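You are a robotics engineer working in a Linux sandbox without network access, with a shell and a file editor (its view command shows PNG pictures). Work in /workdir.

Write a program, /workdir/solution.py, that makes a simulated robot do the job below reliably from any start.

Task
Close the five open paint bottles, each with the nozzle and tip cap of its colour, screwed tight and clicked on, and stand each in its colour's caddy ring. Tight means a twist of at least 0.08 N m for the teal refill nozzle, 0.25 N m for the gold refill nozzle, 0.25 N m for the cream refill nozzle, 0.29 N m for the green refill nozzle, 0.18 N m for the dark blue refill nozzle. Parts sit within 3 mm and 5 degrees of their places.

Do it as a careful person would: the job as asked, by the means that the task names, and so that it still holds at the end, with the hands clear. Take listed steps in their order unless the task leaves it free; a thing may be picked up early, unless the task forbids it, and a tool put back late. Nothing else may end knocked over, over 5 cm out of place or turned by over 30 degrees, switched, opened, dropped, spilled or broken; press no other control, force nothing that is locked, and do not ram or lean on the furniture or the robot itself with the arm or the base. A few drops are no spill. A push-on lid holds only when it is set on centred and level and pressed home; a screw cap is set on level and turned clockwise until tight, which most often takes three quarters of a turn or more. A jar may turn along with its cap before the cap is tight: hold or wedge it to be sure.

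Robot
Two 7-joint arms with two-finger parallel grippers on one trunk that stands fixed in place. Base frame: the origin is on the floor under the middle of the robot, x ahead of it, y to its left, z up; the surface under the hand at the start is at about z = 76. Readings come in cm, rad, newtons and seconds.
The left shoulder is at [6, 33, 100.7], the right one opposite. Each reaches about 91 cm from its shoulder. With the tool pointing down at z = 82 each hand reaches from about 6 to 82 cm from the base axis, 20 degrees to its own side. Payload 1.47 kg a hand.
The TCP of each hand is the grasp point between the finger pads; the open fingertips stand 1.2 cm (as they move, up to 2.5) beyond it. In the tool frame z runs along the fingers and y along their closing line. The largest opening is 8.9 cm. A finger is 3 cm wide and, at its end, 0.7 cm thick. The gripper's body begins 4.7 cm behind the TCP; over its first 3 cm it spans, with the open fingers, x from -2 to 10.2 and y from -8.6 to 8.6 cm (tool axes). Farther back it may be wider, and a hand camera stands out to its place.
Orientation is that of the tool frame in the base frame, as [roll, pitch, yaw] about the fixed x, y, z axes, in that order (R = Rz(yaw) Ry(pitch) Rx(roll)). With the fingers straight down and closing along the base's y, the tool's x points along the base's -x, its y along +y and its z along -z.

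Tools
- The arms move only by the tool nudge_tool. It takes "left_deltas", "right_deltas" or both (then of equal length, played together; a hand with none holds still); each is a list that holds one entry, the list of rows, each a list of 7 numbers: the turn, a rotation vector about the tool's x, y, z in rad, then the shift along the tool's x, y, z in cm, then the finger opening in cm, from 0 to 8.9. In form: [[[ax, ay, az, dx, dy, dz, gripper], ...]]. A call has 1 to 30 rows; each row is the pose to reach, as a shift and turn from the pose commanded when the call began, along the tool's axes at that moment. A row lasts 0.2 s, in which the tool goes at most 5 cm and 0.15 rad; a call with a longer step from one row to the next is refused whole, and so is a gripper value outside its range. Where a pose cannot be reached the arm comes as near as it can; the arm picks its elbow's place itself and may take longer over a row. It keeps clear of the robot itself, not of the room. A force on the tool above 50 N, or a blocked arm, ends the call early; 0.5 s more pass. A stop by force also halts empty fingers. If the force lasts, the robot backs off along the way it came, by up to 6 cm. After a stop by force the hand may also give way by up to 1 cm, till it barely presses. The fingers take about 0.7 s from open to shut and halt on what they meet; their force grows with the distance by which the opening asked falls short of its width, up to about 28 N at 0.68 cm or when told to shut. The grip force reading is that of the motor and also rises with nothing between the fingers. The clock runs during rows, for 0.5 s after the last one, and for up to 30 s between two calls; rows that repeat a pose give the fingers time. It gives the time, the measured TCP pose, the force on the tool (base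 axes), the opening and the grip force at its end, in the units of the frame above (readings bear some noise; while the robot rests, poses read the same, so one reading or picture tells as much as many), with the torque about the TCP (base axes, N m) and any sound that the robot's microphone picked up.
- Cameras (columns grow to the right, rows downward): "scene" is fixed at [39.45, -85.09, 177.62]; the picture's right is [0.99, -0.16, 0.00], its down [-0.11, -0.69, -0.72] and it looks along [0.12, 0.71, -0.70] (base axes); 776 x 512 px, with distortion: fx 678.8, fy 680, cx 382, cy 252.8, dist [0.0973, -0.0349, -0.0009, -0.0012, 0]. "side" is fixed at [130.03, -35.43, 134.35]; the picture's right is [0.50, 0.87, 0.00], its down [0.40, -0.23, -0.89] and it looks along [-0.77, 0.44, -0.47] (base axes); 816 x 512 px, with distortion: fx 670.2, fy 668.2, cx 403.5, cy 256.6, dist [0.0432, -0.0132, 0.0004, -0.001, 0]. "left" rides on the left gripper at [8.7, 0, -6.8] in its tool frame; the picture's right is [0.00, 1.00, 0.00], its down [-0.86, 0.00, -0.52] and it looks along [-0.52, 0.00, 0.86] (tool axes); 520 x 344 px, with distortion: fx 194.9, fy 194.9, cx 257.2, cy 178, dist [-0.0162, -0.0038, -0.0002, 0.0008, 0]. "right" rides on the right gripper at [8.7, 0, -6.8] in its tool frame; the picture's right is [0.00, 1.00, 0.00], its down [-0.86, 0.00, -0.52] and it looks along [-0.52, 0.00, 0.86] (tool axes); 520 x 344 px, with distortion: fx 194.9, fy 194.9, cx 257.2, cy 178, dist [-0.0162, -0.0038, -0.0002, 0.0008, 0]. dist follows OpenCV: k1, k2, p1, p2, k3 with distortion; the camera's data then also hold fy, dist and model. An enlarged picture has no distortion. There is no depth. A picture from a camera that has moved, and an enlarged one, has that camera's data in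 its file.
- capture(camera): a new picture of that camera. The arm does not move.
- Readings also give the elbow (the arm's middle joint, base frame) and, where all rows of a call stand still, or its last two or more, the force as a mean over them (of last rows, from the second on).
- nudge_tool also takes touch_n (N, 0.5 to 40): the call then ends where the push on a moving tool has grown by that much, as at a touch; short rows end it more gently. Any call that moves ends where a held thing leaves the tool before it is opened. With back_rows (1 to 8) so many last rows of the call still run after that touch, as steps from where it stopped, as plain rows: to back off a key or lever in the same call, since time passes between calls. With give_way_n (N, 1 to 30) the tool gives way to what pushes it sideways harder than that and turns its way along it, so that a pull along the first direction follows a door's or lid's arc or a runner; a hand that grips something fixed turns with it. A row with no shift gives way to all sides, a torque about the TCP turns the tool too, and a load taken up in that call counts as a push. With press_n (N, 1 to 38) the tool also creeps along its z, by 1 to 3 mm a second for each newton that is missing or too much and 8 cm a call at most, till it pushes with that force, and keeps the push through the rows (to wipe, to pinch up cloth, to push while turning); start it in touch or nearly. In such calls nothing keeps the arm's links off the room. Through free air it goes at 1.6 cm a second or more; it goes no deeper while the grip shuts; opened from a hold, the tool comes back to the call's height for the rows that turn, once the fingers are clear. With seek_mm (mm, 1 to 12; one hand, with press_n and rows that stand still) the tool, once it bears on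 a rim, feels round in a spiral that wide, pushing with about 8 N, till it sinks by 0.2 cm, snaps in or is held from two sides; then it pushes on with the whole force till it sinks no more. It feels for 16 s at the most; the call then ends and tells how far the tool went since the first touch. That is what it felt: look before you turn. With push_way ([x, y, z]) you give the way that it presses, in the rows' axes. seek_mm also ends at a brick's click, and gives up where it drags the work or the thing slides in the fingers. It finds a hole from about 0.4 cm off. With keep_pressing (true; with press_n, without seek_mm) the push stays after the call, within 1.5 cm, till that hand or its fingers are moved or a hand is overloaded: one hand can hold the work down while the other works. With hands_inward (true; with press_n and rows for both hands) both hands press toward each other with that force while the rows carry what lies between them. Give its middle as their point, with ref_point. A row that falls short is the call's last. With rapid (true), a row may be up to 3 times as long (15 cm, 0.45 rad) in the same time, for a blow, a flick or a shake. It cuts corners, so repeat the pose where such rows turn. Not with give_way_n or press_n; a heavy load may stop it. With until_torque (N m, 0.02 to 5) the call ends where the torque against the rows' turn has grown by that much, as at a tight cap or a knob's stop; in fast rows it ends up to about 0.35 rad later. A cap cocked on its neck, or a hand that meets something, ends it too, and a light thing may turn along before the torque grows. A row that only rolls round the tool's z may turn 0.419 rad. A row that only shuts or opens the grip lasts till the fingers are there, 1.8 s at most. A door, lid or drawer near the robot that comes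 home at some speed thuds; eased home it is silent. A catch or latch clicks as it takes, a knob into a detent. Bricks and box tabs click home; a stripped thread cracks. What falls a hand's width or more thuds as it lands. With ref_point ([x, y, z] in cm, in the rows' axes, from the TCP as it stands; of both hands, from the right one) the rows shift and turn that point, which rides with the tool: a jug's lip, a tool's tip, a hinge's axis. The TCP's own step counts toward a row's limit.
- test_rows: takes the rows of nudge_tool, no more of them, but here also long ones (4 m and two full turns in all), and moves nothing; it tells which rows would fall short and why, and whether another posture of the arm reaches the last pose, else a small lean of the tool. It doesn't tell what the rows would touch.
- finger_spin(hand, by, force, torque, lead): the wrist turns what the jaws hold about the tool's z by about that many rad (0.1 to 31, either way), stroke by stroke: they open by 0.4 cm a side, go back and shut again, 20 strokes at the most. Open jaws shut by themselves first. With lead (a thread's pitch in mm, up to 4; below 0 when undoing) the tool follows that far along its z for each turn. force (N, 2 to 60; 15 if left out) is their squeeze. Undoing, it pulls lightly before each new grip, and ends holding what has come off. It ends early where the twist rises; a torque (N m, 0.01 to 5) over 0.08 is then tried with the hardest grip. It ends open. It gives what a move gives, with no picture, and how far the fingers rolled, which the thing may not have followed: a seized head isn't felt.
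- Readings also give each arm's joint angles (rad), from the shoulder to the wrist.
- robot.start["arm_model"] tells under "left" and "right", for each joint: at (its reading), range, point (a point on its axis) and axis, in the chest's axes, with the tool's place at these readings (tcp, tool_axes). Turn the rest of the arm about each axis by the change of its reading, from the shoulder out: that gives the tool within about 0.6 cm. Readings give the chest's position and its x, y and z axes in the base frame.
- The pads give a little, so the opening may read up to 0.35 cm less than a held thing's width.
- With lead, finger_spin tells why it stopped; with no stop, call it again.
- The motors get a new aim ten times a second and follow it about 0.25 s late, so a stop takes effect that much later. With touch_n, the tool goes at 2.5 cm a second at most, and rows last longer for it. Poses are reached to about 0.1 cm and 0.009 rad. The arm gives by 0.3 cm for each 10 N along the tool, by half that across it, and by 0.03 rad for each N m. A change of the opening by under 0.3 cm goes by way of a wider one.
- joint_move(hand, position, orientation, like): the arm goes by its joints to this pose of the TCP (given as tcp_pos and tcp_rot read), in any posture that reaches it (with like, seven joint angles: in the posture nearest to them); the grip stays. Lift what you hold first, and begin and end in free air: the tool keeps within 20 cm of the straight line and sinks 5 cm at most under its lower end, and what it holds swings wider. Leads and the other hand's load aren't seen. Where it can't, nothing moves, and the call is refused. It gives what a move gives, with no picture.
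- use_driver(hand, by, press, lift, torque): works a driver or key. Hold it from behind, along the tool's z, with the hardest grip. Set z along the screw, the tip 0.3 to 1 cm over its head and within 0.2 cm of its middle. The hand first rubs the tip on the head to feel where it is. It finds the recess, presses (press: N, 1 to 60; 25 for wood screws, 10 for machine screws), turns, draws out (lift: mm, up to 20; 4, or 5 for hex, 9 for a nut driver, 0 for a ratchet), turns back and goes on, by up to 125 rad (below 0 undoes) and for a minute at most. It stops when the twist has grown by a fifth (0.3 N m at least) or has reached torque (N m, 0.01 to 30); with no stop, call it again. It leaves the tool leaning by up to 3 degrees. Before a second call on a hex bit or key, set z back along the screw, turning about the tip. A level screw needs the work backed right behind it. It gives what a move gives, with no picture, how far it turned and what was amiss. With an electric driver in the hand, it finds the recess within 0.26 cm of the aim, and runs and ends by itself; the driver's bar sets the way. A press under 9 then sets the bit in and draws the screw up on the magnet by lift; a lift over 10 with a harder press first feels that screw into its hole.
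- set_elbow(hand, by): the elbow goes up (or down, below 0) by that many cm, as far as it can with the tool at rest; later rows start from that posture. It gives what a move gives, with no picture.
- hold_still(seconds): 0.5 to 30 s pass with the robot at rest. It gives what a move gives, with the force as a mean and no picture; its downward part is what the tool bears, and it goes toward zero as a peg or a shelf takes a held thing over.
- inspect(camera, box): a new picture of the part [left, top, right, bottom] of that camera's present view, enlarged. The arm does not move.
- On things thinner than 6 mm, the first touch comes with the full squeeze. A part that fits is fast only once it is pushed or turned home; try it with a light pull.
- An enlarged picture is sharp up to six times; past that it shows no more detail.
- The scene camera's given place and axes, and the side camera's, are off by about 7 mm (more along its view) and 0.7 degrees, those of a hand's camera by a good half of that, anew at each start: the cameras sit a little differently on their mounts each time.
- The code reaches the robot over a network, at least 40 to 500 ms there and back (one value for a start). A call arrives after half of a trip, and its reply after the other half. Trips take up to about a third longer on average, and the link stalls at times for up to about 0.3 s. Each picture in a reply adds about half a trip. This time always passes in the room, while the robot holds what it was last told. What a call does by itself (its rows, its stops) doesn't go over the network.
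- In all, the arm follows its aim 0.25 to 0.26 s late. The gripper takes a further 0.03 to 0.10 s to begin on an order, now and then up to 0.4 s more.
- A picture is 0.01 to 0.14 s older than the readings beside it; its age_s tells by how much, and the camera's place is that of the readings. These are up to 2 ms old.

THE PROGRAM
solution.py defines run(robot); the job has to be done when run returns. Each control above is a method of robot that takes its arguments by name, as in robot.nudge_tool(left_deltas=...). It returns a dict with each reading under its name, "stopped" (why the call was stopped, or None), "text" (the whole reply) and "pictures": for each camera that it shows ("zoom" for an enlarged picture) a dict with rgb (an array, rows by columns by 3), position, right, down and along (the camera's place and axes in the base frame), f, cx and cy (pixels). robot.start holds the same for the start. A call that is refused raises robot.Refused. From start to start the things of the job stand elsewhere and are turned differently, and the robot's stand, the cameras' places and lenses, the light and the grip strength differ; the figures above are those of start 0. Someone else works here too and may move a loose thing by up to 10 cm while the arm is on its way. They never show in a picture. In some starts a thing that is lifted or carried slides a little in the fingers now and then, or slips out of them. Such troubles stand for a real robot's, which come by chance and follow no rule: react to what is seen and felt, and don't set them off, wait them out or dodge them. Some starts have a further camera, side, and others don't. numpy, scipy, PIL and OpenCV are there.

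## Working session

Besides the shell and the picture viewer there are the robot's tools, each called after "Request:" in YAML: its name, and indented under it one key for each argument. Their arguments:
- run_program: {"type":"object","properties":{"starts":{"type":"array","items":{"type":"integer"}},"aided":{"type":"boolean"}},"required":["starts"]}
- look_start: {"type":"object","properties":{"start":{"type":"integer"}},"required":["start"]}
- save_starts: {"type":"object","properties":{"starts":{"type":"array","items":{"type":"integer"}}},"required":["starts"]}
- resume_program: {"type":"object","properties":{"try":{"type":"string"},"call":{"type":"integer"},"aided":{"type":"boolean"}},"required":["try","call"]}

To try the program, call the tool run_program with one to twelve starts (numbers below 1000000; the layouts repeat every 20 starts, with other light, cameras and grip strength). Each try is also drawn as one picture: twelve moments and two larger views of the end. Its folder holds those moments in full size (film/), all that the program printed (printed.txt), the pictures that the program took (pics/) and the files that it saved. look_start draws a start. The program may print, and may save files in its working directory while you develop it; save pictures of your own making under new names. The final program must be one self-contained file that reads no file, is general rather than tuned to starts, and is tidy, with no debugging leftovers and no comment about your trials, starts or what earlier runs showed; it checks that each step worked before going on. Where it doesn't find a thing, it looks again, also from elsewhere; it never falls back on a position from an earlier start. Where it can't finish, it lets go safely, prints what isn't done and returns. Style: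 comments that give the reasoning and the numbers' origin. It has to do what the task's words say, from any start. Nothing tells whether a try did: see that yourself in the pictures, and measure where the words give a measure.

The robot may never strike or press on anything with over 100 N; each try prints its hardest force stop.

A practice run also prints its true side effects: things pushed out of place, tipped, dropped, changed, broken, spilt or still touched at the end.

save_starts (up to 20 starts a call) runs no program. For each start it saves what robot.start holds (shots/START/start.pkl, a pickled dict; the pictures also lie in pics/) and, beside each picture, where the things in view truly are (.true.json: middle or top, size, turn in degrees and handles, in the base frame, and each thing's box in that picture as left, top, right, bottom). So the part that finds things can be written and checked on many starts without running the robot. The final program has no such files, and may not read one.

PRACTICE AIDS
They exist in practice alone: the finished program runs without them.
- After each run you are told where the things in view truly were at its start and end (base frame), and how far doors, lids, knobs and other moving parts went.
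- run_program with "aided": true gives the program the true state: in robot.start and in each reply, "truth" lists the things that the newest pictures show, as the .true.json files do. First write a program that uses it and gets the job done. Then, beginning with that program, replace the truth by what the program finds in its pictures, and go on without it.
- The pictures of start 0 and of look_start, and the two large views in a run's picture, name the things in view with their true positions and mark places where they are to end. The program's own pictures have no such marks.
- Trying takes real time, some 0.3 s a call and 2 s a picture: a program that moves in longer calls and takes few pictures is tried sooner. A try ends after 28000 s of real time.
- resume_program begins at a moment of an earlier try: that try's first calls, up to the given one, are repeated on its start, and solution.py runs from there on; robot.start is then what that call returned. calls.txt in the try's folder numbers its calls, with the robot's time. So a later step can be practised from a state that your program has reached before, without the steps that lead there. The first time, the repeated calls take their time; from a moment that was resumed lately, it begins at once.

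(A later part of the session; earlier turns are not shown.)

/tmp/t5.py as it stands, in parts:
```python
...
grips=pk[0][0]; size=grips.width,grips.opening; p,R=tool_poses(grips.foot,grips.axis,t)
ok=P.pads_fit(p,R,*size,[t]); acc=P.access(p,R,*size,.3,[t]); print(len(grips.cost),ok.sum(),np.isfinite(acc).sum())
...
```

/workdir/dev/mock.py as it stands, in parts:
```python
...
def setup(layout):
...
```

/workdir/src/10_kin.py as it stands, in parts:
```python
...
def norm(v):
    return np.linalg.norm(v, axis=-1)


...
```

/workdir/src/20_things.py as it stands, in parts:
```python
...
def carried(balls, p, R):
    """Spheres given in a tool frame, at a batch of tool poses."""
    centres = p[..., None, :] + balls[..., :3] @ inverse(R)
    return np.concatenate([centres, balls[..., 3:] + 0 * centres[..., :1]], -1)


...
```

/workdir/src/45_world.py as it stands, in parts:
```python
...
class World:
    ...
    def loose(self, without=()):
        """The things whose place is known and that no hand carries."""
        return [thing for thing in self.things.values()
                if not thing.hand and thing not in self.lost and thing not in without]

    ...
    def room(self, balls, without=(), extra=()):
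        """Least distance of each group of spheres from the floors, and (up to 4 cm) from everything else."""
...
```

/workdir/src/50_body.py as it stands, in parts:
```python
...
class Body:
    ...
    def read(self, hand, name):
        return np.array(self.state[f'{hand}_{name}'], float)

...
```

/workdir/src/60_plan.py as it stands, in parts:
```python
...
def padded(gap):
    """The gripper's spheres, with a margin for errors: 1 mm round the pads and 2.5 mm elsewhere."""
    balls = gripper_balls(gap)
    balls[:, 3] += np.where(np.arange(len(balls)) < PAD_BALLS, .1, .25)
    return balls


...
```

```bash
cd /workdir; export OMP_NUM_THREADS=1 OPENBLAS_NUM_THREADS=1; cat >> /tmp/t5.py <<'EOF'
c=np.argwhere(W.clutter<-.5)+W.CORNER; print(c[norm(c-[70,-13,85])<12].tolist()); print(W.samples.middle,W.board.middle,sorted(set(np.degrees(grips.lean).round())))
print([(str(o),o.foot) for o in W.loose() if norm(o.foot[:2]-[70,-13])<12])
i=np.flatnonzero(np.abs(np.degrees(grips.lean)-150)<7)
for a in i:
  for j in np.flatnonzero(ok[a]):
    B=carried(padded(size[1]),p[a,j],R[a,j]); rr=W.room(B[:,None],[t])[1]; print('lean %.0f low %.1f cost %.1f j %d'%(np.degrees(grips.lean[a]),grips.low[a],grips.cost[a],j),p[a,j],[(padded(size[1])[b].round(1).tolist(),rr[b].round(2)) for b in np.argsort(rr)[:2]])
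EOF
python /tmp/t5.py | sed 's/np.float64//g' | cut -c1-400 | tail -n +22
```

```text
[85.01 -5.06 86.63] [90.01 -4.49 82.73] [(-162.0), (-156.0), (-150.0), (-144.0), (-138.0), (-132.0), (-126.0), (-120.0), (-114.0), (-108.0), (-102.0), (-96.0), (-90.0), (-84.0), (-78.0), (-48.0), (-42.0), (-36.0), (-30.0), (-24.0), (-18.0), (-12.0), (-6.0), (6.0), (12.0), (18.0), (24.0), (30.0), (36.0), (42.0), (48.0), (78.0), (84.0), (90.0), (96.0), (102.0), (108.0), (114.0), (120.0), (126.0), (1
[('cream nozzle', array([ 74.87, -11.56,  77.63])), ('cream ring', array([64.1, -5.2, 78. ])), ('green ring', array([ 64. , -11.2,  78. ])), ('dark blue ring', array([ 63.89, -17.2 ,  78.  ]))]
lean 156 low -1.7 cost 0.0 j 0 [ 75.26 -11.49  77.84] [([0.0, -1.2, -13.3, 4.0], (-2.97)), ([0.0, 1.2, -13.3, 4.0], (-2.97))]
lean 156 low -2.3 cost 0.0 j 0 [ 74.67 -11.6   77.86] [([0.0, -1.2, -13.3, 4.0], (-2.98)), ([0.0, 1.2, -13.3, 4.0], (-2.92))]
lean 156 low -1.9 cost 0.0 j 0 [ 75.09 -11.52  77.91] [([0.0, -1.2, -13.3, 4.0], (-3.03)), ([0.0, 1.2, -13.3, 4.0], (-3.03))]
lean 156 low -1.3 cost 0.0 j 0 [ 75.68 -11.41  77.89] [([0.0, -1.2, -13.3, 4.0], (-3.01)), ([0.0, 1.2, -13.3, 4.0], (-2.99))]
lean 156 low -1.5 cost 0.0 j 0 [ 75.5  -11.44  77.95] [([0.0, -1.2, -13.3, 4.0], (-3.09)), ([0.0, 1.2, -13.3, 4.0], (-3.09))]
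lean 156 low -2.5 cost 0.0 j 0 [ 74.49 -11.63  77.93] [([0.0, -1.2, -13.3, 4.0], (-3.05)), ([0.0, 1.2, -13.3, 4.0], (-2.93))]
lean 156 low -2.1 cost 0.0 j 0 [ 74.91 -11.56  77.97] [([0.0, -1.2, -13.3, 4.0], (-3.11)), ([0.0, 1.2, -13.3, 4.0], (-3.1))]
lean 156 low -2.7 cost 0.0 j 0 [ 74.25 -11.68  77.82] [([0.0, -1.2, -13.3, 4.0], (-2.89)), ([0.0, 1.2, -13.3, 4.0], (-2.7))]
lean 150 low -1.7 cost 0.0 j 0 [ 75.4  -11.46  77.99] [([-4.1, -0.5, -11.0, 2.0], (-1.79)), ([-4.1, 0.5, -9.4, 2.0], (-1.79))]
lean 156 low -1.2 cost 0.1 j 0 [ 75.85 -11.38  77.82] [([0.0, -1.2, -13.3, 4.0], (-2.95)), ([0.0, 1.2, -13.3, 4.0], (-2.89))]
lean 150 low -1.5 cost 0.1 j 0 [ 75.64 -11.42  78.1 ] [([-4.1, 0.5, -9.4, 2.0], (-1.97)), ([0.0, -1.2, -13.3, 4.0], (-1.85))]
lean 144 low -1.5 cost 0.1 j 0 [ 75.69 -11.41  78.08] [([-4.1, 0.5, -9.4, 2.0], (-1.87)), ([-4.1, -0.5, -11.0, 2.0], (-1.81))]
lean 150 low -1.3 cost 0.1 j 0 [ 75.81 -11.39  78.04] [([-4.1, 0.5, -9.4, 2.0], (-2.07)), ([-4.1, -0.5, -11.0, 2.0], (-1.81))]
lean 150 low -1.9 cost 0.1 j 0 [ 75.22 -11.5   78.06] [([0.0, 1.2, -13.3, 4.0], (-1.81)), ([0.0, -1.2, -13.3, 4.0], (-1.81))]
lean 156 low -2.9 cost 0.1 j 0 [ 74.08 -11.71  77.88] [([0.0, -1.2, -13.3, 4.0], (-2.89)), ([0.0, 1.2, -13.3, 4.0], (-2.63))]
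lean 150 low -2.3 cost 0.1 j 0 [ 74.81 -11.58  78.01] [([0.0, -1.2, -13.3, 4.0], (-1.76)), ([0.0, 1.2, -13.3, 4.0], (-1.76))]
lean 150 low -2.7 cost 0.1 j 0 [ 74.39 -11.65  77.97] [([-4.1, 0.5, -11.0, 2.0], (-1.91)), ([-4.1, -0.5, -9.4, 2.0], (-1.81))]
lean 144 low -1.7 cost 0.1 j 0 [ 75.51 -11.44  78.15] [([-4.1, -0.5, -11.0, 2.0], (-1.79)), ([-4.1, 0.5, -9.4, 2.0], (-1.77))]
lean 150 low -1.2 cost 0.2 j 0 [ 75.99 -11.35  77.97] [([-4.1, 0.5, -9.4, 2.0], (-2.11)), ([-4.1, -0.5, -11.0, 2.0], (-1.81))]
lean 150 low -2.1 cost 0.2 j 0 [ 75.05 -11.53  78.12] [([0.0, 1.2, -13.3, 4.0], (-1.87)), ([0.0, -1.2, -13.3, 4.0], (-1.87))]
lean 150 low -2.5 cost 0.2 j 0 [ 74.63 -11.61  78.08] [([0.0, -1.2, -13.3, 4.0], (-1.83)), ([0.0, 1.2, -13.3, 4.0], (-1.8))]
lean 144 low -2.1 cost 0.2 j 0 [ 75.1  -11.52  78.11] [([-4.1, -0.5, -9.4, 2.0], (-1.73)), ([-4.1, -0.5, -11.0, 2.0], (-1.69))]
lean 156 low -3.1 cost 0.2 j 0 [ 73.97 -11.73  78.13] [([0.0, -1.2, -13.3, 4.0], (-3.07)), ([0.0, 1.2, -13.3, 4.0], (-2.72))]
lean 156 low -1.0 cost 0.2 j 0 [ 76.09 -11.33  77.93] [([0.0, -1.2, -13.3, 4.0], (-3.07)), ([0.0, 1.2, -13.3, 4.0], (-2.93))]
lean 150 low -2.9 cost 0.2 j 0 [ 74.22 -11.69  78.03] [([-4.1, 0.5, -11.0, 2.0], (-2.03)), ([-4.1, -0.5, -9.4, 2.0], (-1.81))]
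lean 144 low -1.9 cost 0.2 j 0 [ 75.34 -11.48  78.22] [([-4.1, -0.5, -11.0, 2.0], (-1.75)), ([-4.1, 0.5, -9.4, 2.0], (-1.67))]
lean 144 low -1.3 cost 0.2 j 0 [ 75.93 -11.36  78.2 ] [([-4.1, 0.5, -9.4, 2.0], (-2.01)), ([-4.1, -0.5, -11.0, 2.0], (-1.81))]
lean 150 low -3.2 cost 0.3 j 0 [ 73.8  -11.77  77.99] [([-4.1, 0.5, -11.0, 2.0], (-1.97)), ([-4.1, -0.5, -9.4, 2.0], (-1.79))]
lean 144 low -2.3 cost 0.3 j 0 [ 74.92 -11.55  78.17] [([-4.1, -0.5, -9.4, 2.0], (-1.77)), ([-4.1, 0.5, -11.0, 2.0], (-1.73))]
lean 150 low -3.1 cost 0.3 j 0 [ 74.04 -11.72  78.1 ] [([-4.1, 0.5, -11.0, 2.0], (-2.15)), ([-4.1, -0.5, -9.4, 2.0], (-1.81))]
lean 144 low -1.2 cost 0.3 j 0 [ 76.11 -11.33  78.13] [([-4.1, 0.5, -9.4, 2.0], (-2.13)), ([-4.1, -0.5, -11.0, 2.0], (-1.81))]
lean 156 low -3.2 cost 0.3 j 0 [ 73.79 -11.77  78.19] [([0.0, -1.2, -13.3, 4.0], (-3.03)), ([0.0, 1.2, -13.3, 4.0], (-2.58))]
lean 156 low -0.8 cost 0.4 j 0 [ 76.27 -11.3   77.86] [([0.0, -1.2, -13.3, 4.0], (-2.99)), ([0.0, 1.2, -13.3, 4.0], (-2.79))]
lean 144 low -2.7 cost 0.4 j 0 [ 74.51 -11.63  78.13] [([-4.1, 0.5, -11.0, 2.0], (-1.97)), ([-4.1, -0.5, -9.4, 2.0], (-1.81))]
lean 150 low -1.0 cost 0.4 j 0 [ 76.23 -11.31  78.08] [([-4.1, 0.5, -9.4, 2.0], (-1.91)), ([0.0, -1.2, -13.3, 4.0], (-1.83))]
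lean 150 low -3.4 cost 0.4 j 0 [ 73.62 -11.8   78.06] [([-4.1, 0.5, -11.0, 2.0], (-1.81)), ([-4.1, -0.5, -9.4, 2.0], (-1.75))]
lean 144 low -2.5 cost 0.5 j 0 [ 74.75 -11.59  78.24] [([-4.1, 0.5, -11.0, 2.0], (-1.81)), ([-4.1, -0.5, -9.4, 2.0], (-1.79))]
lean 144 low -3.1 cost 0.5 j 0 [ 74.09 -11.71  78.08] [([-4.1, 0.5, -11.0, 2.0], (-2.07)), ([-4.1, -0.5, -9.4, 2.0], (-1.79))]
lean 156 low -3.4 cost 0.5 j 0 [ 73.62 -11.8   78.26] [([0.0, -1.2, -13.3, 4.0], (-2.96)), ([0.0, 1.2, -13.3, 4.0], (-2.44))]
lean 144 low -2.9 cost 0.6 j 0 [ 74.33 -11.67  78.19] [([-4.1, 0.5, -11.0, 2.0], (-2.09)), ([-4.1, -0.5, -9.4, 2.0], (-1.81))]
lean 150 low -0.8 cost 0.6 j 0 [ 76.41 -11.27  78.02] [([-4.1, 0.5, -9.4, 2.0], (-1.77)), ([0.0, -1.2, -13.3, 4.0], (-1.76))]
lean 150 low -3.6 cost 0.6 j 0 [ 73.45 -11.83  78.12] [([-4.1, -0.5, -9.4, 2.0], (-1.71)), ([-4.1, 0.5, -11.0, 2.0], (-1.69))]
lean 156 low -0.6 cost 0.7 j 0 [ 76.51 -11.25  77.98] [([0.0, -1.2, -13.3, 4.0], (-3.11)), ([0.0, 1.2, -13.3, 4.0], (-2.78))]
lean 144 low -1.0 cost 0.7 j 0 [ 76.35 -11.29  78.24] [([-4.1, 0.5, -9.4, 2.0], (-1.99)), ([-4.1, -0.5, -11.0, 2.0], (-1.79))]
lean 144 low -3.2 cost 0.7 j 0 [ 73.91 -11.74  78.15] [([-4.1, 0.5, -11.0, 2.0], (-1.91)), ([-4.1, -0.5, -9.4, 2.0], (-1.77))]
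lean 156 low -3.6 cost 0.7 j 0 [ 73.44 -11.83  78.33] [([0.0, -1.2, -13.3, 4.0], (-2.87)), ([0.0, 1.2, -13.3, 4.0], (-2.31))]
lean 150 low -0.6 cost 0.8 j 0 [ 76.58 -11.24  77.95] [([0.0, -1.2, -13.3, 4.0], (-1.7)), ([-4.1, -0.5, -11.0, 2.0], (-1.69))]
lean 144 low -3.6 cost 0.8 j 0 [ 73.5  -11.82  78.1 ] [([-4.1, 0.5, -9.4, 2.0], (-1.69)), ([-4.1, -0.5, -9.4, 2.0], (-1.67))]
lean 150 low -3.8 cost 0.8 j 0 [ 73.27 -11.86  78.19] [([-4.1, -0.5, -9.4, 2.0], (-1.67)), ([-4.1, 0.5, -9.4, 2.0], (-1.67))]
lean 144 low -0.8 cost 0.9 j 0 [ 76.52 -11.25  78.17] [([-4.1, 0.5, -9.4, 2.0], (-1.85)), ([-4.1, -0.5, -11.0, 2.0], (-1.75))]
lean 156 low -0.4 cost 0.9 j 0 [ 76.69 -11.22  77.91] [([0.0, -1.2, -13.3, 4.0], (-3.05)), ([0.0, 1.2, -13.3, 4.0], (-2.65))]
lean 144 low -3.4 cost 0.9 j 0 [ 73.74 -11.78  78.21] [([-4.1, 0.5, -11.0, 2.0], (-1.77)), ([-4.1, -0.5, -9.4, 2.0], (-1.73))]
lean 156 low -3.8 cost 0.9 j 0 [ 73.27 -11.87  78.39] [([0.0, -1.2, -13.3, 4.0], (-2.76)), ([0.5, 0.0, -7.1, 2.8], (-2.22))]
lean 156 low -3.8 cost 0.9 j 1 [ 73.27 -11.9   78.39] [([0.5, 2.7, -7.1, 2.8], (-2.97)), ([0.0, 1.2, -13.3, 4.0], (-2.57))]
lean 144 low -3.8 cost 1.0 j 0 [ 73.32 -11.86  78.17] [([-4.1, 0.5, -9.4, 2.0], (-1.77)), ([-4.1, -0.5, -9.4, 2.0], (-1.69))]
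lean 150 low -4.0 cost 1.0 j 0 [ 73.1  -11.9   78.26] [([-4.1, 0.5, -9.4, 2.0], (-1.75)), ([-4.1, -0.5, -9.4, 2.0], (-1.69))]
lean 144 low -0.6 cost 1.1 j 0 [ 76.7  -11.22  78.11] [([-4.1, -0.5, -11.0, 2.0], (-1.71)), ([-4.1, 0.5, -9.4, 2.0], (-1.71))]
lean 156 low -0.2 cost 1.1 j 0 [ 76.86 -11.19  77.84] [([0.0, -1.2, -13.3, 4.0], (-2.97)), ([0.0, 1.2, -13.3, 4.0], (-2.54))]
lean 150 low -0.4 cost 1.1 j 0 [ 76.82 -11.2   78.06] [([0.0, -1.2, -13.3, 4.0], (-1.81)), ([-4.1, 0.5, -11.0, 2.0], (-1.73))]
lean 156 low -4.0 cost 1.1 j 1 [ 73.1  -11.94  78.46] [([0.5, 2.7, -7.1, 2.8], (-2.79)), ([0.5, 2.5, -10.2, 3.2], (-2.49))]
lean 144 low -4.2 cost 1.2 j 0 [ 72.91 -11.93  78.12] [([-4.1, 0.5, -9.4, 2.0], (-2.01)), ([-4.1, -0.5, -9.4, 2.0], (-1.67))]
lean 144 low -4.0 cost 1.2 j 0 [ 73.15 -11.89  78.24] [([-4.1, 0.5, -9.4, 2.0], (-1.85)), ([-4.1, -0.5, -9.4, 2.0], (-1.69))]
```

```bash
cd /workdir; export OMP_NUM_THREADS=1 OPENBLAS_NUM_THREADS=1; cat > /tmp/t5.py <<'EOF'
__name__='x'; exec(open('/workdir/dev/mock.py').read())
from scipy.cluster.hierarchy import fclusterdata
for l in (1,3,6,10,12,14,16,17):
    m,job=setup(l); W=job.world; c=np.argwhere(W.clutter<-.5)+W.CORNER; lab=fclusterdata(c,3,'distance')
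    print(l,[(int((lab==k).sum()),c[lab==k].mean(0).round().astype(int).tolist()) for k in set(lab) if c[lab==k][:,0].min()<90 and np.abs(c[lab==k][:,1]).min()<60])
EOF
python /tmp/t5.py
```

```text
1 [(608, [55, 62, 86]), (6, [68, -3, 81]), (10, [73, -4, 88]), (1, [73, -10, 88]), (112, [70, -53, 82]), (13, [75, -50, 87])]
3 [(187, [75, -48, 84]), (4, [78, 46, 85]), (472, [61, 64, 86])]
6 [(64, [75, -62, 82]), (2, [77, 38, 86]), (1006, [58, 55, 88])]
10 [(70, [74, -62, 82]), (7, [79, -59, 87]), (1011, [57, 55, 88]), (26, [86, 62, 81]), (1, [78, 11, 82])]
12 [(116, [72, -62, 82]), (1117, [54, 56, 88]), (5, [73, -16, 87]), (5, [64, 7, 83])]
14 [(874, [58, 58, 87]), (14, [79, -55, 87]), (105, [74, -57, 82])]
16 [(10, [60, 60, 100]), (587, [47, 68, 85]), (138, [88, -59, 83]), (105, [64, -47, 84]), (18, [70, -46, 87]), (1, [69, -58, 82])]
17 [(648, [53, 63, 86]), (7, [75, -51, 87]), (114, [69, -54, 82])]
```

```bash
cd /workdir; wc -l src/*; cat src/00_head.py src/10_kin.py src/20_things.py
```

```text
    16 src/00_head.py
   143 src/10_kin.py
   237 src/20_things.py
   219 src/30_vision.py
   177 src/40_find.py
   177 src/45_world.py
   137 src/50_body.py
   140 src/55_eyes.py
   372 src/60_plan.py
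   439 src/70_job.py
  2057 total
from contextlib import suppress

import cv2
import numpy as np
from scipy import ndimage
from scipy.spatial.distance import cdist
from scipy.spatial.transform import Rotation

UP = np.array([0., 0., 1.])
HANDS = ('left', 'right')
CAMERA_AT = np.array([8.7, 0, -6.8])
CAMERA_AXES = np.array([[0, 1, 0], [-.8558, 0, -.5173], [-.5173, 0, .8558]]).T
NO_BALLS = np.zeros((0, 4))
COLOURS = ('teal', 'gold', 'cream', 'green', 'dark blue')
TABLE = 76.
WIDE_OPEN = 8.9
# ---------------------------------------------------------------- geometry

def unit(v):
    v = np.asarray(v, float)
    return v / np.maximum(np.linalg.norm(v, axis=-1, keepdims=True), 1e-9)


def norm(v):
    return np.linalg.norm(v, axis=-1)


def apply(R, v):
    return (R @ np.asarray(v, float)[..., None])[..., 0]


def inverse(R):
    return np.swapaxes(R, -1, -2)


def rotation(w):
    """Rotation matrices of rotation vectors, in any batch shape."""
    w = np.array(w, float)
    return Rotation.from_rotvec(w.reshape(-1, 3)).as_matrix().reshape(w.shape + (3,))


def rotvec(R):
    q = Rotation.from_matrix(np.array(R).reshape(-1, 3, 3))
    return q.as_rotvec().reshape(np.shape(R)[:-1])


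def euler(R):
    """Roll, pitch and yaw; yaw comes last, from what is left, so that it is right at any pitch."""
    roll, pitch = np.arctan2(R[2, 1], R[2, 2]), np.arcsin(np.clip(-R[2, 0], -1, 1))
    rest = R @ (rotation([0, pitch, 0]) @ rotation([roll, 0, 0])).T
    return np.array([roll, pitch, np.arctan2(rest[1, 0], rest[0, 0])])


def heading(yaw):
    return np.stack([np.cos(yaw), np.sin(yaw), 0 * yaw], -1)


def swing(a, b):
    """The shortest rotation that takes direction a to direction b."""
    c = np.cross(a, b)
    return rotation(unit(c) * np.arctan2(norm(c), np.sum(a * b, -1))[..., None])


def tool_axes(yaw, lean, roll=0.):
    """Tool leaning from straight down toward `yaw`; with no roll its camera is on that side."""
    yaw, lean, roll = (np.asarray(a, float)[..., None] for a in np.broadcast_arrays(yaw, lean, roll))
    return (rotation(UP * yaw) @ rotation([0, -1, 0] * lean) @ np.diag([1., -1, -1])
            @ rotation(UP * roll))


def frame(axis, side):
    """Axes whose z is `axis` and whose y is nearest to `side`."""
    x = unit(np.cross(side, axis))
    return np.stack([x, np.cross(axis, x), axis], -1)


def between(p0, R0, p1, R1, s, axis=UP, long=False):
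    """Poses at the fractions s of a straight move; s becomes the last batch axis. `axis`, in the tool
    frame, swings the shortest way while the tool rolls about it, the long way round if asked."""
    s = np.asarray(s)[:, None]
    tilt = swing(apply(R0, axis), apply(R1, axis))
    roll = rotvec(inverse(tilt @ R0) @ R1) @ axis
    roll = (roll - 2 * np.pi * np.sign(roll) * long)[..., None, None]
    return (p0[..., None, :] + s * (p1 - p0)[..., None, :],
            rotation(s * rotvec(tilt)[..., None, :]) @ R0[..., None, :, :] @ rotation(s * roll * axis))


class Arm:
    """Kinematics of one arm, from the model that the robot gives; works on batches."""

    def __init__(self, start, hand):
        model = start['arm_model'][hand]
        chest, origin = np.array(start['chest axes']).T, np.array(start['chest position'])
        self.side = 1 if hand == 'left' else -1
        self.at, self.range = np.array(model['at']), np.array(model['range'])
        self.points = np.array(model['point']) @ chest.T + origin
        self.axes = unit(np.array(model['axis']) @ chest.T)
        self.tcp = chest @ model['tcp'] + origin
        self.tool = Rotation.from_matrix(chest @ np.array(model['tool_axes']).T).as_matrix()
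        self.skew = np.cross(np.eye(3), self.axes[:, None, :])
        self.shoulder = self.points[0]

    def forward(self, q):
        """TCP, tool axes, and each joint's point and axis."""
        q = np.asarray(q, float)
        R, t = np.broadcast_to(np.eye(3), q.shape[:-1] + (3, 3)), np.zeros(q.shape[:-1] + (3,))
        points, axes = [], []
        for i, K in enumerate(self.skew):
            points.append(R @ self.points[i] + t)
            axes.append(R @ self.axes[i])
            a = (q[..., i] - self.at[i])[..., None, None]
            R = R @ (np.eye(3) + np.sin(a) * K + (1 - np.cos(a)) * (K @ K))
            t = points[-1] - R @ self.points[i]
        return R @ self.tcp + t, R @ self.tool, np.stack(points, -2), np.stack(axes, -2)

    def _step(self, q, p, R, drift=0.):
        """One least-motion step toward a pose (30 cm count as one radian), and the error before it."""
        tcp, now, points, axes = self.forward(q)
        turn = .5 * np.cross(inverse(now), inverse(R)).sum(-2)
        J = inverse(np.concatenate([np.cross(axes, tcp[..., None, :] - points) / 30, axes], -1))
        error = np.concatenate([(p - tcp) / 30, turn], -1)
        drift = drift + 0 * q
        wanted = (error - apply(J, drift))[..., None]
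        dq = drift + (inverse(J) @ np.linalg.solve(J @ inverse(J) + 1e-3 * np.eye(6), wanted))[..., 0]
        dq *= np.minimum(1, .5 / (np.abs(dq).max(-1, keepdims=True) + 1e-9))
        flipped = np.sum(now * R, (-1, -2)) < 0
        return np.clip(q + dq, self.range[:, 0] + .04, self.range[:, 1] - .04), norm(error) + flipped

    def strain(self, q):
        """How awkward a posture is: joints near their ends, the elbow low, inward or stretched."""
        elbow = self.forward(q)[2][..., 3, :] - self.shoulder
        spare = np.minimum(q - self.range[:, 0], self.range[:, 1] - q)
        return (20 * (np.maximum(.4 - spare, 0) ** 2).sum(-1) + np.maximum(14 - elbow[..., 2], 0) / 8
                + np.maximum(-self.side * elbow[..., 1] - 6, 0) / 15 + 2 * np.maximum(.8 - q[..., 3], 0))

    def postures(self, p, R):
        """Several postures for each pose (last batch axis), and their strain: inf where out of reach."""
        p, R = p[..., None, :], R[..., None, :, :]
        seeds = np.array([[0, .1, 0, 1.7, 0, 1.3, 0], [-.7, .4, .8, 1.8, -.5, 1.2, 0],
                          [-.7, .5, .8, 2.1, -1.7, 1., 0], [.5, .4, -.6, 2.1, 1.7, 1., 0],
                          [0, .3, 0, 1.9, 0, -.3, 0]]) + 0 * p[..., :1]
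        out = p - self.shoulder
        seeds[..., 0] -= self.side * np.arctan2(out[..., 1], out[..., 0])
        rest = inverse(self.forward(seeds)[1]) @ R
        seeds[..., 6] = -self.side * np.arctan2(rest[..., 1, 0] - rest[..., 0, 1], rest[..., 0, 0] + rest[..., 1, 1])
        q = seeds = np.clip(seeds, self.range[:, 0] + .4, self.range[:, 1] - .4)
        for i in range(20):
            q, error = self._step(q, p, R, .15 * (seeds - q) * (i < 13))
        return q, np.where(error < .004, self.strain(q), np.inf)

    def follow(self, q, P, R):
        """The postures along rows of poses, tracked with least joint motion as the arm does it."""
        path, ok = [], True
        for k in range(P.shape[-2]):
            for _ in range(4):
                q, error = self._step(q, P[..., k, :], R[..., k, :, :])
            path.append(q)
            ok = ok & (error < .006)
        return np.stack(path, -2), ok
# ---------------------------------------------------------------- things and the robot's body

class Shape:
    """A solid of revolution, given by its outline (radius, height) from the bottom centre on.

    The first `black` segments are black, the others have the thing's colour. `marks` are heights
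    on the axis where that colour is seen from above; `lying` is the axis's tilt when it lies.
    """
    CELL, RIM = .02, 1.

    def __init__(self, outline, marks, lying=90, black=0):
        self.outline = V = np.array(outline, float)
        self.radius, self.height = V.max(0)
        self.marks, self.lying, self.black = np.array(marks), np.radians(lying), black
        along = np.diff(V, axis=0)
        self.normals = N = unit(along[:, ::-1] * [1, -1])
        circles, sides = [], []
        for j in range(1, len(N)):
            if N[j - 1, 0] * N[j, 1] > N[j - 1, 1] * N[j, 0]:
                count = int(2 * np.pi * V[j, 0] / (.1 + .14 * V[j, 0]))
                circles += [(j, 2 * np.pi * (k + .5) / count) for k in range(count)]
            if N[j, 0] > .1:
                count = int(np.ceil(norm(along[j]) / (.1 + .14 * V[j, 0])))
                sides += [(j, (k + .5) / count, sign) for k in range(count) for sign in (-1, 1)]
        self.circles, self.sides = np.array(circles).T, np.array(sides).T
        filled = np.zeros((int((self.height + 2 * self.RIM) / self.CELL),
                           int((self.radius + self.RIM) / self.CELL)), np.uint8)
        cv2.fillPoly(filled, [np.int32(np.round((V + [0, self.RIM]) / self.CELL))], 1)
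        self.field = self.CELL * (ndimage.distance_transform_edt(1 - filled)
                                  - ndimage.distance_transform_edt(filled))

    def distance(self, r, h):
        """Signed distance from the surface."""
        rows, columns = self.field.shape
        i, j = (h + self.RIM) / self.CELL, r / self.CELL
        ci, cj = np.clip(i, 0, rows - 1), np.minimum(j, columns - 1)
        return self.field[np.int32(ci + .5), np.int32(cj + .5)] + self.CELL * np.hypot(i - ci, j - cj)

    def contour(self, eye):
        """Edges seen from `eye`, which lies in the x-z plane: points, outward directions, blackness."""
        V, N = self.outline, self.normals
        j, angle = self.circles[0].astype(int), self.circles[1]
        out = heading(angle)
        X = out * V[j, :1] + UP * V[j, 1:]
        below, above = (out * N[k, :1] + UP * N[k, 1:] for k in (j - 1, j))
        seen_below, seen_above = (np.sum(n * (eye - X), 1) > 0 for n in (below, above))
        border = seen_below & seen_above & (j == self.black)
        across = unit(np.cross(np.cross(UP, out), X - eye))
        outward = np.where(border[:, None], out, below + above)
        across *= np.sign(np.sum(across * outward, 1))[:, None]
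        keep = border | (seen_below != seen_above)
        black = np.where(seen_above, j, j - 1) < self.black

        k, part, sign = self.sides[0].astype(int), self.sides[1], self.sides[2]
        r, h = (V[k] + part[:, None] * (V[k + 1] - V[k])).T
        cos = (r - N[k, 1] / N[k, 0] * (eye[2] - h)) / max(eye[0], 1e-6)
        out, grazed = heading(sign * np.arccos(np.clip(cos, -1, 1))), np.abs(cos) < 1
        return (np.r_[X[keep], (out * r[:, None] + UP * h[:, None])[grazed]],
                np.r_[across[keep], (out * N[k, :1] + UP * N[k, 1:])[grazed]],
                np.r_[black[keep], (k < self.black)[grazed]])


# Outlines in cm, measured on enlarged side views of the parts.
SHAPES = {
    'bottle': Shape([(0, 0), (2., 0), (2.14, .15), (2.14, 9.3), (2., 10.05), (1.73, 10.58), (1.34, 10.96),
                     (.94, 11.05), (.94, 12.15), (.79, 12.15), (.79, 11), (0, 11)], marks=[1.5, 3, 4.5, 6, 7.5]),
    'nozzle': Shape([(0, 0), (1.28, 0), (1.28, 1.13), (1.24, 1.43), (1.07, 1.53), (.59, 1.55), (.59, 2.57),
                     (.345, 2.6), (.175, 4.2), (0, 4.2)], marks=[1.9, 2.2, 2.5], lying=111, black=4),
    'cap': Shape([(0, 0), (.61, 0), (.61, 2.), (.47, 2.2), (0, 2.2)], marks=[.7, 1.1, 1.5]),
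    'ring': Shape([(2.36, 0), (2.74, 0), (2.74, 3.12), (2.38, 3.12), (2.36, 0)], marks=[]),
}


class Thing:
    """A part with whatever sits on it. Its pose is in the base frame, or in the tool frame while held."""

    def __init__(self, kind, colour, foot, axis=UP):
        self.kind, self.colour, self.shape = kind, colour, SHAPES[kind]
        self.foot, self.axis = np.array(foot, float), unit(axis)
        self.parts = {kind: 0.}
        self.hand = None

    def __str__(self):
        return f'{self.colour} {self.kind}'

    def at(self, h):
        return self.foot + np.multiply.outer(h, self.axis)

    @property
    def height(self):
        return max(h + SHAPES[kind].height for kind, h in self.parts.items())

    @property
    def middle(self):
        return self.at(self.shape.height / 2)

    @property
    def tilt(self):
        return np.degrees(np.arccos(np.clip(self.axis[2], -1, 1)))

    def copy(self, foot=None, axis=None):
        twin = Thing(self.kind, self.colour, self.foot if foot is None else foot,
                     self.axis if axis is None else axis)
        twin.parts, twin.hand = dict(self.parts), self.hand
        return twin

    def bounds(self):
        return self.at(self.height / 2), float(np.hypot(self.height / 2, self.shape.radius))

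    def distance(self, X):
        X = X - self.foot
        h = np.einsum('...i,...i', X, self.axis)
        r = np.sqrt(np.maximum(np.einsum('...i,...i', X, X) - h * h, 0))
        return np.min([SHAPES[kind].distance(r, h - base) for kind, base in self.parts.items()], 0)

    def balls(self):
        """Spheres (x, y, z, radius) that fill the thing."""
        rows = [(*self.at(base + h), r) for kind, base in self.parts.items() for h, r in BALLS[kind]]
        return np.array(rows)

    def contour(self, eye):
        """The edges that `eye` sees of the thing itself: points, outward directions, blackness."""
        toward = eye - self.foot
        out = unit(toward - (toward @ self.axis) * self.axis + 1e-6 * np.cross(self.axis, [.6, .8, 0]))
        frame = np.array([out, np.cross(self.axis, out), self.axis])
        pieces = []
        for kind, base in self.parts.items():
            X, across, black = SHAPES[kind].contour(frame @ toward - base * UP)
            pieces.append((X @ frame + self.at(base), across @ frame, black))
        X, across, black = (np.concatenate(a) for a in zip(*pieces))
        steps = np.geomspace(.1, self.height, 22)[:, None, None]
        seen = self.distance(X + .03 * across + steps * unit(eye - X)).min(0) > -.025
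        return X[seen], across[seen], black[seen]


class Balls:
    """An obstacle made of spheres (x, y, z, radius)."""

    def __init__(self, balls):
        self.centres, self.radii = balls[:, :3], balls[:, 3]

    def bounds(self):
        centre = (self.centres.min(0) + self.centres.max(0)) / 2
        return centre, float(np.max(norm(self.centres - centre) + self.radii))

    def distance(self, X):
        return np.concatenate([(cdist(part, self.centres) - self.radii).min(1) for part in np.array_split(X, len(X) // 2000 + 1)])


class Box:
    """A box. Where it only has to hide things, it counts as smaller by `doubt` all round."""

    def __init__(self, middle, axes, size, doubt):
        self.middle, self.axes, self.half, self.doubt = middle, axes, np.array(size) / 2, doubt
        self.top = middle[2] + self.half[2]

    def distance(self, X):
        d = np.abs((X - self.middle) @ self.axes) - self.half
        return norm(np.maximum(d, 0)) + np.minimum(d.max(-1), 0)

    def inset(self, X):
        """How far inside the box's outline, seen from above, points are."""
        return (self.half[:2] - np.abs((X[..., :2] - self.middle[:2]) @ self.axes[:2, :2])).min(-1)

    def hides(self, eye, X):
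        start, rays = (eye - self.middle) @ self.axes, (X - eye) @ self.axes + 1e-9
        half = self.half - self.doubt
        one, two = (-half - start) / rays, (half - start) / rays
        return np.maximum(np.minimum(one, two).max(-1), 0) < np.minimum(np.maximum(one, two).min(-1), 1)


def upright_box(middle, yaw, length, width, bottom, top):
    return Box(np.r_[middle[:2], (bottom + top) / 2], rotation(UP * yaw), (length, width, top - bottom), .25)


BALLS = {'bottle': [(2.2, 2.2), (4.4, 2.2), (6.6, 2.2), (8.8, 2.2), (11.3, .95)],
         'nozzle': [(.9, 1.2), (2.1, .6), (3.2, .3), (4., .2)],
         'cap': [(.6, .63), (1.6, .63)],
         'ring': [(1., 2.6)]}


def fingertip(gap):
    """How far the tips stand beyond the TCP: the fingers swing on links 5 cm long."""
    return -2.5 + np.sqrt(25 - (gap / 2 - 1) ** 2)


def gripper_balls(gap):
    """Spheres that cover the gripper, in the tool frame; the first PAD_BALLS are the two pads."""
    tip, y = fingertip(gap), gap / 2
    pads = [(x, y + .35, tip - z, .36) for x in (-1.25, -.42, .42, 1.25) for z in (.35, 1.1, 1.9, 2.8, 3.7)]
    pads += [(x, y + w, tip - .05, .05) for x in (-1.55, 1.55) for w in (.05, .65)]
    pivot = np.array([0, y + 1, tip - 4.6])
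    knuckle = np.array([0, np.interp(gap, [0, 2.5, 5.5, 8.9], [4.6, 5.8, 7., 8.]),
                        np.interp(gap, [0, 2.5, 5.5, 8.9], [-4.4, -4.9, -5.8, -7.2])])
    links = [(x, y + .8, tip - z, .58) for x in (-.3, .3) for z in (1.35, 2.3, 3.3)]
    links += [(x, *(pivot + s * ([0, 1.3, -5.5] - pivot))[1:], .65) for x in (-.8, .8) for s in (0, .35, .7)]
    links += [(*(pivot + s * (knuckle - pivot)), .85) for s in (.33, .66, 1)]
    links += [(*(knuckle + s * ([0, 4, -8.5] - knuckle)), .9) for s in (.33, .66)]
    links += [(.5, 2.7, -7.1, 2.6), (.5, 2.5, -10.2, 3), (0, 1.2, -13.3, 3.7),
              (-4.1, .5, -9.4, 1.7), (-4.1, .5, -11, 1.7)]
    body = [(.5, 0, -7.1, 2.6), (0, 0, -16, 4), (0, 0, -19, 4.2), (5, 0, -11.4, 1.4), (7, 0, -10, 1.3), (9.3, 0, -8.1, 1.8)]
    pads, links, mirror = np.array(pads), np.array(links), [1, -1, 1, 1]
    return np.r_[pads, pads * mirror, links, links * mirror, body]


PAD_BALLS = 48


def pad_boxes(p, R, gap):
    return [Box(p + R @ [0, side * (gap / 2 + .35), fingertip(gap) - 2], R, (3.2, .7, 4), 0) for side in (-1, 1)]


def carried(balls, p, R):
    """Spheres given in a tool frame, at a batch of tool poses."""
    centres = p[..., None, :] + balls[..., :3] @ inverse(R)
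    return np.concatenate([centres, balls[..., 3:] + 0 * centres[..., :1]], -1)


def arm_balls(arm, q):
    """Spheres that cover the arm's links; the joint housings bulge along the joints' axes."""
    _, _, P, A = arm.forward(q)
    shoulder, upper, elbow, wrist, flange = (P[..., i, :] for i in (0, 2, 3, 4, 6))
    forearm = wrist + A[..., 4, :] * np.sum((elbow - wrist) * A[..., 4, :], -1, keepdims=True)
    balls = [(wrist + s * A[..., 5, :], 5) for s in (-4, 4)] + [(flange, 5), (flange + (wrist - flange) / 2, 5)]
    balls += [(wrist + s * (forearm - wrist), 5.5) for s in (.2, .4, .6, .8)]
    balls += [(elbow + s * A[..., 3, :], 6) for s in (-4, 4)]
    balls += [(shoulder + s * (upper - shoulder), 6.5) for s in (.8, .45, 0)]
    return np.stack([np.concatenate([c, r + 0 * c[..., :1]], -1) for c, r in balls], -2)


def hidden(eye, X, balls):
    """Whether a sphere lies between the eye and each point."""
    rays, centres = X - eye[..., None, :], balls[..., :3] - eye[..., None, :]
    length = norm(rays)[..., None]
    along = (rays / length) @ inverse(centres)
    room = (balls[..., 3] ** 2 - np.sum(centres ** 2, -1))[..., None, :]
    return ((along ** 2 + room > 0) & (along > 0) & (along < length) & (room < 0)).any(-1)
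```

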